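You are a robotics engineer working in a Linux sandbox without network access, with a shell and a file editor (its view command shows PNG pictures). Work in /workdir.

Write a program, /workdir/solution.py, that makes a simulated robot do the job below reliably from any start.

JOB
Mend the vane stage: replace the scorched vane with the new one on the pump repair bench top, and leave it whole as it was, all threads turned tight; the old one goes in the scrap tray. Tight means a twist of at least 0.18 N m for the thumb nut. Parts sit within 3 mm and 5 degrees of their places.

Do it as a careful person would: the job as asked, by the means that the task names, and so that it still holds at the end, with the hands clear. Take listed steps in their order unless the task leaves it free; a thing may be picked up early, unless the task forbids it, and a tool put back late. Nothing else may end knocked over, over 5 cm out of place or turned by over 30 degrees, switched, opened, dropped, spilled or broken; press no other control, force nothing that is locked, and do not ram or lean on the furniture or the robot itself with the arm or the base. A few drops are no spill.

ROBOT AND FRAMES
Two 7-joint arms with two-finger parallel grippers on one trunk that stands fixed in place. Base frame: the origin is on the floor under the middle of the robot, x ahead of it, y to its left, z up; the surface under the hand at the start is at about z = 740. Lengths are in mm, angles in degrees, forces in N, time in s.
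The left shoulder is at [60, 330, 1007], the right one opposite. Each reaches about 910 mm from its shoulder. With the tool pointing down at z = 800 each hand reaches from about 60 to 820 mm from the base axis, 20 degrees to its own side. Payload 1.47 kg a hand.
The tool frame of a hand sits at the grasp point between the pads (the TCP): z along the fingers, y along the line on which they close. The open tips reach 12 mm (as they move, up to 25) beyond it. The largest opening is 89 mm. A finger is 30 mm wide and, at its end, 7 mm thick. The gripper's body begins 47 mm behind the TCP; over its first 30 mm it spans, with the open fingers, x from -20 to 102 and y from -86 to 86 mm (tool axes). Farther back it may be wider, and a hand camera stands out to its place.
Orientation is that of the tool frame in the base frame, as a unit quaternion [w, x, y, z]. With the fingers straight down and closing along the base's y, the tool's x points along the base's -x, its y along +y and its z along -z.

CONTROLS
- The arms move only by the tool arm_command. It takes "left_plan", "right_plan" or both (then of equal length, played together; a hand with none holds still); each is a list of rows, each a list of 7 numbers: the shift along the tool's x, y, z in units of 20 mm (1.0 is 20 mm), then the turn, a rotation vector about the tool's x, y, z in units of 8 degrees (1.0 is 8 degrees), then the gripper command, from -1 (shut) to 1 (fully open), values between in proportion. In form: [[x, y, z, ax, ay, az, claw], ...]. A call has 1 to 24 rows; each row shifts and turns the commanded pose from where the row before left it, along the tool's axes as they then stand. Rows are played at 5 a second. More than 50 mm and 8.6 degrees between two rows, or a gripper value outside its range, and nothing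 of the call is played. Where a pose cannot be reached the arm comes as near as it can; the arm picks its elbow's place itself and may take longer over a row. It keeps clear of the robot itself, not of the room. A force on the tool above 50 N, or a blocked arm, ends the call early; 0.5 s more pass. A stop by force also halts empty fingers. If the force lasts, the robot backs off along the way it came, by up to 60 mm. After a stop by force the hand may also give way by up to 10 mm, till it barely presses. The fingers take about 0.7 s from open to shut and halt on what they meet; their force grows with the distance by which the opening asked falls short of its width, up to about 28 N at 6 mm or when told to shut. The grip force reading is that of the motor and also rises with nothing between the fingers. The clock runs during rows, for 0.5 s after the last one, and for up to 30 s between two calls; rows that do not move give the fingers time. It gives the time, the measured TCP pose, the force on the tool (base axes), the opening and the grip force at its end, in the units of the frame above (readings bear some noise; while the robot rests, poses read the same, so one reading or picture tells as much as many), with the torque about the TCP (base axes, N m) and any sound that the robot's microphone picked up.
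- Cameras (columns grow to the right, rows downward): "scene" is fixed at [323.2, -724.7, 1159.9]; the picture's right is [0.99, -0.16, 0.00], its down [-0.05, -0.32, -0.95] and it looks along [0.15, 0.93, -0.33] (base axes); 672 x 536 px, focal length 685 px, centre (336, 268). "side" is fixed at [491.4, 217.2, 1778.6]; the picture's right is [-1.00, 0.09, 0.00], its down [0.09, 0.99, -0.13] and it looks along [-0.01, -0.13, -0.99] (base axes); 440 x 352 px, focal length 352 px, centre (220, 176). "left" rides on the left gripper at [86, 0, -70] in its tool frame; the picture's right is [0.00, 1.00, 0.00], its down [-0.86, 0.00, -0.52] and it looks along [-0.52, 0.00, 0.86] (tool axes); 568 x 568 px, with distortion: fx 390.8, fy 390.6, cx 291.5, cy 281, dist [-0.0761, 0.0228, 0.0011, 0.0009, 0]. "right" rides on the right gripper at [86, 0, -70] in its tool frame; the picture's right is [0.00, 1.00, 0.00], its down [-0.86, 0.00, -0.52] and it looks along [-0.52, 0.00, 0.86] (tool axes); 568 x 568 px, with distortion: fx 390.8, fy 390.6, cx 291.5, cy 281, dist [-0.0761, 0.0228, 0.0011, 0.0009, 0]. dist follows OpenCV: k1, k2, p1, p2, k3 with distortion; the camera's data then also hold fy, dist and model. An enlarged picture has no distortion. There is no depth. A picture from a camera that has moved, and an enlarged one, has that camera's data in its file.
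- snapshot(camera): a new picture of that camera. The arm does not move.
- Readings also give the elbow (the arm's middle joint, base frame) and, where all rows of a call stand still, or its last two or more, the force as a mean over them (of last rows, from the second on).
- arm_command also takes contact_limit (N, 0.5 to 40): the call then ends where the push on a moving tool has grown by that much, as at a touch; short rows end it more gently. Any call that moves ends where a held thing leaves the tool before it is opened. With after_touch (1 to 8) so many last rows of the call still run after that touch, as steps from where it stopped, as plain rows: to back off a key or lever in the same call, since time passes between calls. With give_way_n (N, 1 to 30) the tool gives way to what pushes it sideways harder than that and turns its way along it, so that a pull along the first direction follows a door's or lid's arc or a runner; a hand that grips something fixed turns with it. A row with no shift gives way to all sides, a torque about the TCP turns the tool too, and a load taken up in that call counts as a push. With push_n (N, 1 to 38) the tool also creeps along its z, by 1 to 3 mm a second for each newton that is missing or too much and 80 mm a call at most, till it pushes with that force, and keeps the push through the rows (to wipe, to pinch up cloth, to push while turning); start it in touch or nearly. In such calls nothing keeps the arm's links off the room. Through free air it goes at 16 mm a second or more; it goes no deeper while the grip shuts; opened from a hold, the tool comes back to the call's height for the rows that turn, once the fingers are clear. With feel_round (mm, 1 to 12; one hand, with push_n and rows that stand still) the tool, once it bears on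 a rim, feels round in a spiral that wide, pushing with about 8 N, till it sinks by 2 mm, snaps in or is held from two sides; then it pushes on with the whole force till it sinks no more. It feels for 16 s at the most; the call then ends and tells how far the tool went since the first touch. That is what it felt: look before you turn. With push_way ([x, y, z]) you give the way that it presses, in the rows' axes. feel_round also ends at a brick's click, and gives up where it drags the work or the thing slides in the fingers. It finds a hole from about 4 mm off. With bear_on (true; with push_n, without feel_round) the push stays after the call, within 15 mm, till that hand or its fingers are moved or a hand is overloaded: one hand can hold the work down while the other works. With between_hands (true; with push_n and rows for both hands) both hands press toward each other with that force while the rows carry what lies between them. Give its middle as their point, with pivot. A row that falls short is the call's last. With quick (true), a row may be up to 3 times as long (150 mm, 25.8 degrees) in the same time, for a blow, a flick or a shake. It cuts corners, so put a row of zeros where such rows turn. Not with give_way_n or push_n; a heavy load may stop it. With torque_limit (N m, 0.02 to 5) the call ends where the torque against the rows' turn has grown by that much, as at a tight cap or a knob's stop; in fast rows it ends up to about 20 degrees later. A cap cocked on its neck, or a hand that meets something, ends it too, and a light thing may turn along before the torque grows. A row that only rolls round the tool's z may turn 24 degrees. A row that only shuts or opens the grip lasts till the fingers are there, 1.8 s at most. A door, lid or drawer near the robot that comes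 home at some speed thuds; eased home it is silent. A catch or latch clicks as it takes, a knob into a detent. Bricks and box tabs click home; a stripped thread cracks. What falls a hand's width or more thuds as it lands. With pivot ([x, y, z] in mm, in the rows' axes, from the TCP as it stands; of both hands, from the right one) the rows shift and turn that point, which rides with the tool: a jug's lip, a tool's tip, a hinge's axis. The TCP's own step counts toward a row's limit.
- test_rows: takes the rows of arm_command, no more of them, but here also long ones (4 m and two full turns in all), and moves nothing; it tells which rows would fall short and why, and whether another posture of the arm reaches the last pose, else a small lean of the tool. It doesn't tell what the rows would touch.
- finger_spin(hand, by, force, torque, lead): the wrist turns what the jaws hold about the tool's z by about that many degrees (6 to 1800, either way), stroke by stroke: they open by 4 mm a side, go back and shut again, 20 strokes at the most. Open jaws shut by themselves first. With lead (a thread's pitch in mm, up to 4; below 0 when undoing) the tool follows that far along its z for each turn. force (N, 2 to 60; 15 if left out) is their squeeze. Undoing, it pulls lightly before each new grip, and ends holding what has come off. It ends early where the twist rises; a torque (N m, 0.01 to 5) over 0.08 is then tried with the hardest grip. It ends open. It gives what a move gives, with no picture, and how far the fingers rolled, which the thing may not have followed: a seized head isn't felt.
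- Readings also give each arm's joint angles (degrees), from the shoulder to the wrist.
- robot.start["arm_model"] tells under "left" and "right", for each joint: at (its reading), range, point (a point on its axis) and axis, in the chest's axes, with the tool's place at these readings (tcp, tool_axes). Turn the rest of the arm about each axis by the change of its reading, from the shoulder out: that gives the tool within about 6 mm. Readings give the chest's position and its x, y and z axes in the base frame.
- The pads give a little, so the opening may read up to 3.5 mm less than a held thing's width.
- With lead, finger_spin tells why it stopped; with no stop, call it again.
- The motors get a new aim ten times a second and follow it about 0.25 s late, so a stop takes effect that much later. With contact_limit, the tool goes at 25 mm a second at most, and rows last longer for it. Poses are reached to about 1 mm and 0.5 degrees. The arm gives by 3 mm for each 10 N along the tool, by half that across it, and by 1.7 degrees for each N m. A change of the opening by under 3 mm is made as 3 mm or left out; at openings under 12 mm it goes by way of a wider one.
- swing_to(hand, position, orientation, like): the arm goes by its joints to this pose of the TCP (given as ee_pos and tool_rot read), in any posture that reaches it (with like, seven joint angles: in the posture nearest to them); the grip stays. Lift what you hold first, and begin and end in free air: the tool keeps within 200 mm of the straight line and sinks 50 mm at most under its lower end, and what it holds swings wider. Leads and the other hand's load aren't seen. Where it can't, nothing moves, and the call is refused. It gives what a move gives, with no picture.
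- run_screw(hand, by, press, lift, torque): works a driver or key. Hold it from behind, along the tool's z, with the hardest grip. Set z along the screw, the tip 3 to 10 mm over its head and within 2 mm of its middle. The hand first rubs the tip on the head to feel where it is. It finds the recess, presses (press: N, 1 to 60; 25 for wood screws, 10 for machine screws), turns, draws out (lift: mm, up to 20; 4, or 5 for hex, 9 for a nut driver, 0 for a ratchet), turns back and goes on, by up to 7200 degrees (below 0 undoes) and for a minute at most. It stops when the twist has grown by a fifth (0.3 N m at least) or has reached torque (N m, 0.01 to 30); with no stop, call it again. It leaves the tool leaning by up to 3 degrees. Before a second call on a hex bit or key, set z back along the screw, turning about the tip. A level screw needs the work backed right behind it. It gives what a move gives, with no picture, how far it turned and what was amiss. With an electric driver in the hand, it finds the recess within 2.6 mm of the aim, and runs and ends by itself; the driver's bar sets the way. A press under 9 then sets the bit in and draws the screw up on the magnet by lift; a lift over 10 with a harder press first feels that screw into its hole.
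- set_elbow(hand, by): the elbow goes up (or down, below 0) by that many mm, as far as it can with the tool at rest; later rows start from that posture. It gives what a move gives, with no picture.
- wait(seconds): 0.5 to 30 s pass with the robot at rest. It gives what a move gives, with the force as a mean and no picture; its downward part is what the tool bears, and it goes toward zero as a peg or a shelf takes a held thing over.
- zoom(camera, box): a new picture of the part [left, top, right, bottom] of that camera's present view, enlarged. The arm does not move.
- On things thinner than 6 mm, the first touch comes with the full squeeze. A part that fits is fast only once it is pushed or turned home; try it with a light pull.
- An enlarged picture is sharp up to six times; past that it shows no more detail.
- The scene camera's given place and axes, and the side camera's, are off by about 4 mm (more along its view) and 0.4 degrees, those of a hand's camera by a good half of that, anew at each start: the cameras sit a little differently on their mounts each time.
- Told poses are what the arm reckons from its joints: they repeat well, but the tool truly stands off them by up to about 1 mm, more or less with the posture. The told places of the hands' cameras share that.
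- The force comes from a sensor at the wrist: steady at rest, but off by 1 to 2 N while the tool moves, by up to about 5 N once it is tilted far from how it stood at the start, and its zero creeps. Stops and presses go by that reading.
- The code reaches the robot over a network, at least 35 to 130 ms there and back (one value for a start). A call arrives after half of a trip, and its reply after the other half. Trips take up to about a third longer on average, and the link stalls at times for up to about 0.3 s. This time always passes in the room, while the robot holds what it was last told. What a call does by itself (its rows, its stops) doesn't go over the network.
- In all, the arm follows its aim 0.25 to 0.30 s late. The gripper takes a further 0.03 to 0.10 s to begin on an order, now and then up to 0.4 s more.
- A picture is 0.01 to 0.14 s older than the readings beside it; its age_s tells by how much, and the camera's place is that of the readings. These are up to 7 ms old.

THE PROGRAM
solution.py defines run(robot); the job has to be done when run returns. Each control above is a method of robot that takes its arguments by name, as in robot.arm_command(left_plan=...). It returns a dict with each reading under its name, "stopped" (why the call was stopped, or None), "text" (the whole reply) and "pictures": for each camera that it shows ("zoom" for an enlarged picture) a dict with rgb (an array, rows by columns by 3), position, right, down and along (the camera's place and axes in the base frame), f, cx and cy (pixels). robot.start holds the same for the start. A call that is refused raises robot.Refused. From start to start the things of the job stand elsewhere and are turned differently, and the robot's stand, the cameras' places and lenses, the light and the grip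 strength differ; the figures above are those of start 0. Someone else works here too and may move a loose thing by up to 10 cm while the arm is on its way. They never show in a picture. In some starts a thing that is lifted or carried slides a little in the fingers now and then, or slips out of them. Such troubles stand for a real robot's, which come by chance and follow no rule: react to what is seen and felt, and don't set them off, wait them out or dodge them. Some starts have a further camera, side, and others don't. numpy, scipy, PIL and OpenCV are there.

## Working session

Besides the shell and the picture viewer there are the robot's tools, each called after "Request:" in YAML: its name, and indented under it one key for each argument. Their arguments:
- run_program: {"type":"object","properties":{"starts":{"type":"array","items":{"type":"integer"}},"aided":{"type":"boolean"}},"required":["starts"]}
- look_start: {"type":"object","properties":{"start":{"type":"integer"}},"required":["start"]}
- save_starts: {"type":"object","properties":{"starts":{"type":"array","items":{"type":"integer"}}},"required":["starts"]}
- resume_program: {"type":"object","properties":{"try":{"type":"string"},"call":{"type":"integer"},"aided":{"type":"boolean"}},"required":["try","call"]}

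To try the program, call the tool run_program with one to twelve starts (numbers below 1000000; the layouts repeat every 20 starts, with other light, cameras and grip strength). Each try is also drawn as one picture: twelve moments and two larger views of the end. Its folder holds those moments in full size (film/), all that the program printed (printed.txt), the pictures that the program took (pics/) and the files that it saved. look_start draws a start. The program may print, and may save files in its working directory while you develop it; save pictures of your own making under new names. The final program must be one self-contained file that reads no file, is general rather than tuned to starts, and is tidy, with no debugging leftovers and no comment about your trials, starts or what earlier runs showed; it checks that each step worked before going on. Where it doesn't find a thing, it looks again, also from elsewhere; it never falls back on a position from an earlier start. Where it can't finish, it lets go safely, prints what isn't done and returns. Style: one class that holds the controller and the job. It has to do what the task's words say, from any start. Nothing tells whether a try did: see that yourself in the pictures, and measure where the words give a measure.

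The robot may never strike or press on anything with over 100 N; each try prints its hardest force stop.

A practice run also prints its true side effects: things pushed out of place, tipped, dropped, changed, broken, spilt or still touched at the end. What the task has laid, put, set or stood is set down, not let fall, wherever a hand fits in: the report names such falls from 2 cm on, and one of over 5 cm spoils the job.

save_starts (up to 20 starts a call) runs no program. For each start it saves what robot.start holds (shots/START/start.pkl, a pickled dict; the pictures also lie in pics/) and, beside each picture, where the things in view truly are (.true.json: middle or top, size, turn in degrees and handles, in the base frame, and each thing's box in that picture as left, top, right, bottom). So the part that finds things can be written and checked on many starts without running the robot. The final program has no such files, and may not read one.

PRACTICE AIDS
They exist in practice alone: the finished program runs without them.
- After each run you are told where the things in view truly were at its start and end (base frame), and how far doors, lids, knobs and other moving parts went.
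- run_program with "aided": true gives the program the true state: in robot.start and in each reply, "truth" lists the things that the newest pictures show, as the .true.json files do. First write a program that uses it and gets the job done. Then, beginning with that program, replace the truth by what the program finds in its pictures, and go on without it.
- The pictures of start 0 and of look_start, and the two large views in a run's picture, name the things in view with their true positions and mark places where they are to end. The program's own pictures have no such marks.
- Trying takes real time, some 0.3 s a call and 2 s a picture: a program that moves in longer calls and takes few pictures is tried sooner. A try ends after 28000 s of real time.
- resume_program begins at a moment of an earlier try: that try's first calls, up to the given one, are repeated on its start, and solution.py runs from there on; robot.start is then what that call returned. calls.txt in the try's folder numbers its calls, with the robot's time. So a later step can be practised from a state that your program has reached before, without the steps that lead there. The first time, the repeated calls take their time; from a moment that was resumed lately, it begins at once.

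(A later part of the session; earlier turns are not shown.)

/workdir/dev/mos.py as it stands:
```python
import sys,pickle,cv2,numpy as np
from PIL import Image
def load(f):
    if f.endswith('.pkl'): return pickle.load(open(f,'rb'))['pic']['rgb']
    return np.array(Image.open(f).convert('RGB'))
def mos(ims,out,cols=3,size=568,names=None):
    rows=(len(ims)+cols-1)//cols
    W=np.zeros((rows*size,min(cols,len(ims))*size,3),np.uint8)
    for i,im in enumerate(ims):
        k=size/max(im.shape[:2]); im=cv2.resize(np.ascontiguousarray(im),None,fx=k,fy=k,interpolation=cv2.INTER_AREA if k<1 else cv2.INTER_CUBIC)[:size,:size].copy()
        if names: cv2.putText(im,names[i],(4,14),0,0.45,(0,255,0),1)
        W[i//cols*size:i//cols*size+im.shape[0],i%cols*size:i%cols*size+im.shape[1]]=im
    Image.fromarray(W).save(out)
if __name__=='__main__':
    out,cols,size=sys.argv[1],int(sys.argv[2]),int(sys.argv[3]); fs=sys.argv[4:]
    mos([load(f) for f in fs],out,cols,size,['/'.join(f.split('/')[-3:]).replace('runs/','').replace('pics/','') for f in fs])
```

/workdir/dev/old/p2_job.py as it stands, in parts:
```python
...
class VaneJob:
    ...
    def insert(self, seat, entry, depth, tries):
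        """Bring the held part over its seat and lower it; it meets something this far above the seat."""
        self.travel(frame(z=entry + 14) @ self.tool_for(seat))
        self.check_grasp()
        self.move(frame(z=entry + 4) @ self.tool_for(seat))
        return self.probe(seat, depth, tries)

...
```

View /workdir/v_seeks.png

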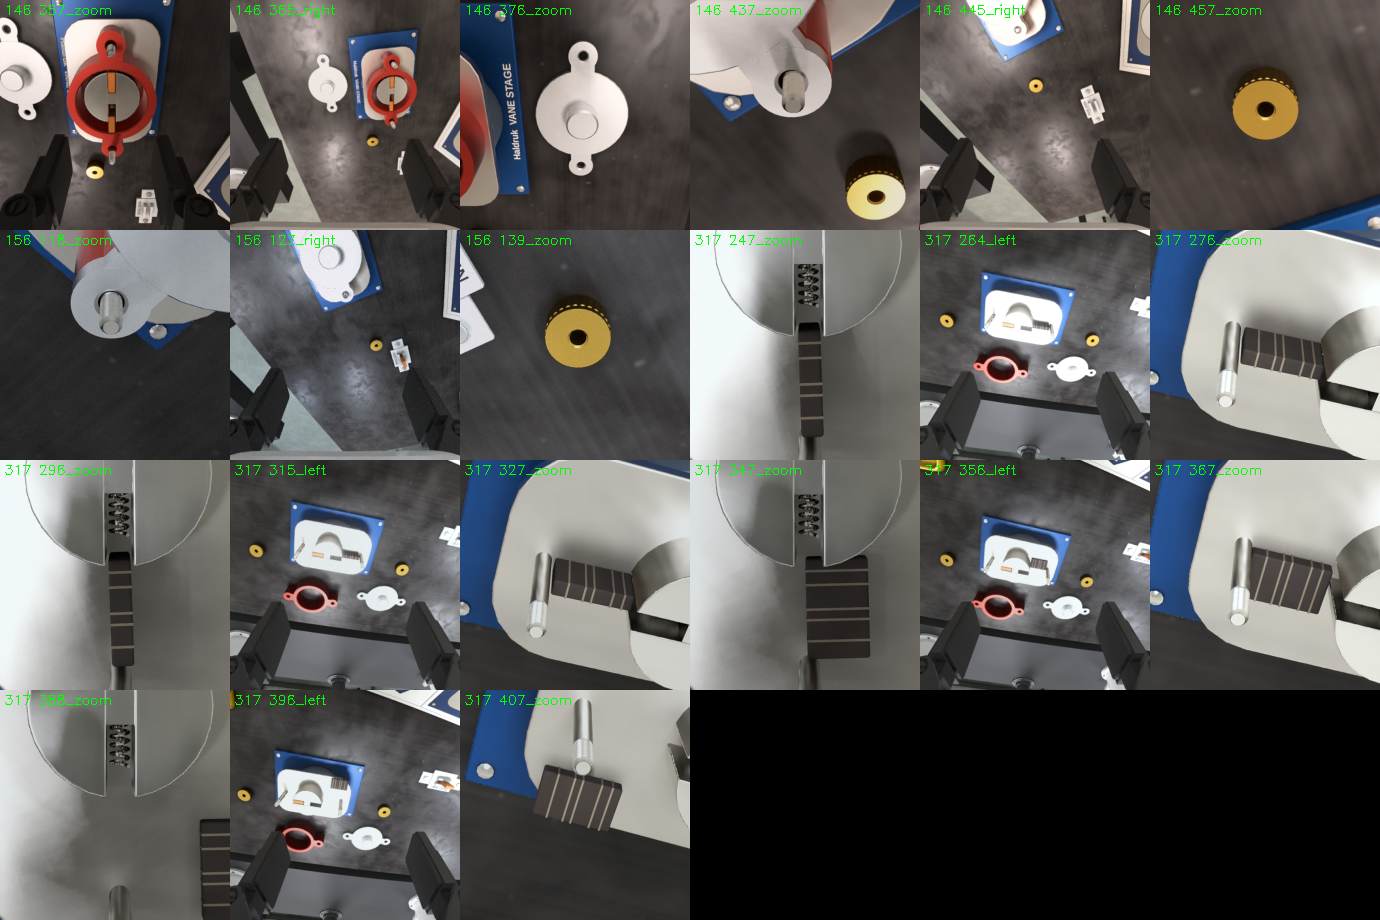

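View /workdir/v.png

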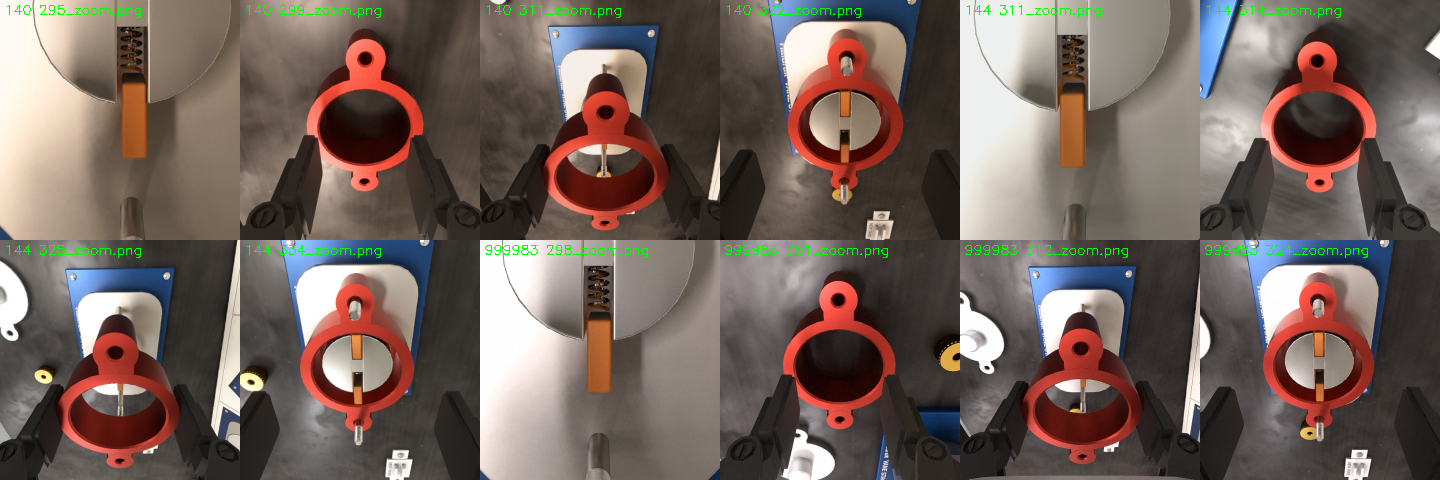

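```bash
cd /workdir && ls runs/062_start500317/pics | grep png | sed -n 28,40p | tr '\n' ' '; echo; sed -n 205,232p runs/062_start500317/calls.txt | tr '\n' ';'; python3 - <<'E'
import sys,glob,cv2,os; sys.path.insert(0,'/workdir/dev')
from mos import mos
fs=[f for f in sorted(glob.glob('/workdir/runs/062_start500317/pics/*zoom.png')) if 195<int(os.path.basename(f)[:3])<250]
mos([cv2.imread(f)[...,::-1] for f in fs],'/workdir/v.png',6,240,[os.path.basename(f) for f in fs])
E
```

```text
219_zoom.png 226_zoom.png 230_zoom.png 233_zoom.png 247_zoom.png 261_left.png 264_left.png 267_left.png 270_left.png 276_zoom.png 279_zoom.png 282_zoom.png 285_zoom.png 
205 341.1 s arm_command;206 342.1 s arm_command;207 343.1 s arm_command;208 344.2 s arm_command;209 345.3 s wait;210 345.3 s zoom;211 346.2 s arm_command;212 347.6 s arm_command;213 348.4 s arm_command;214 349.8 s arm_command;215 350.6 s arm_command;216 351.5 s arm_command;217 352.5 s arm_command;218 354.7 s arm_command;219 355.8 s arm_command;220 357.4 s arm_command;221 358.9 s arm_command;222 360.0 s wait;223 360.0 s snapshot;224 362.8 s arm_command;225 363.8 s wait;226 363.9 s snapshot;227 366.6 s arm_command;228 367.7 s wait;229 367.7 s snapshot;230 370.5 s arm_command;231 371.6 s wait;232 371.6 s snapshot;
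```

View /workdir/v.png

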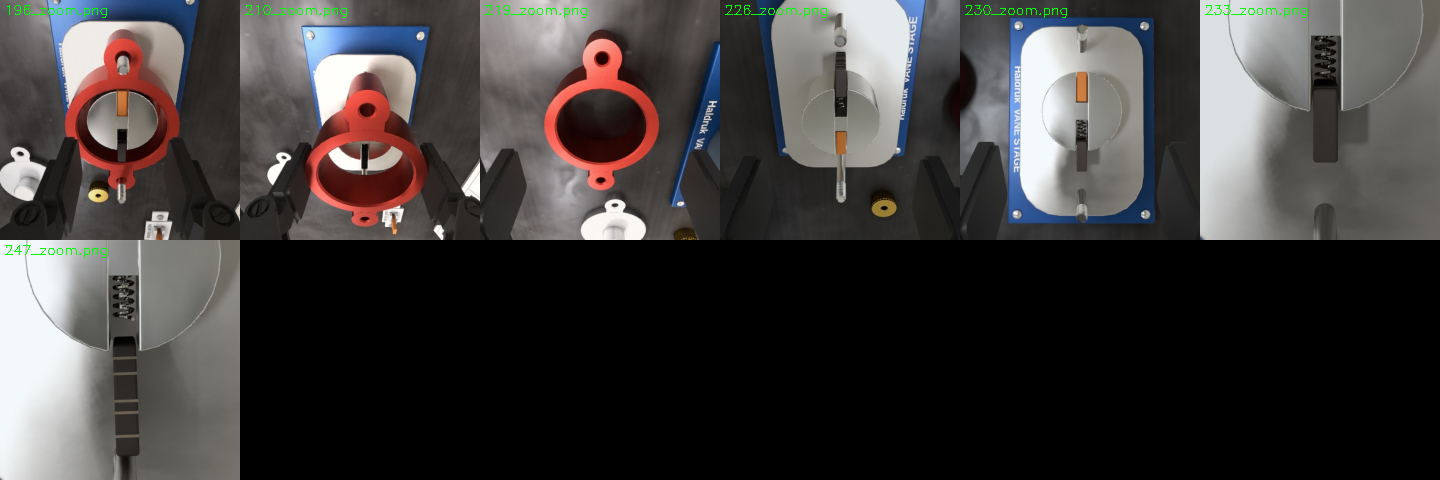

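```bash
cd /workdir && cmp solution.py runs/062_start140/solution.py && cmp solution.py runs/060_start130/solution.py && echo identical; grep -n "^import\|^from" solution.py; grep -c "open(\|pickle\|truth" solution.py; grep -n "print(" solution.py; wc -l solution.py
```

```text
identical
6:from contextlib import suppress
7:from dataclasses import dataclass
9:import cv2
10:import numpy as np
11:from scipy.optimize import least_squares
12:from scipy.spatial.transform import Rotation
0
1763:                print(f"Stopped: {reason}. Not done: {', '.join(name for name, _, _ in steps[index:])}.")
1766:        print("The vane stage is mended.")
1770 solution.py
```

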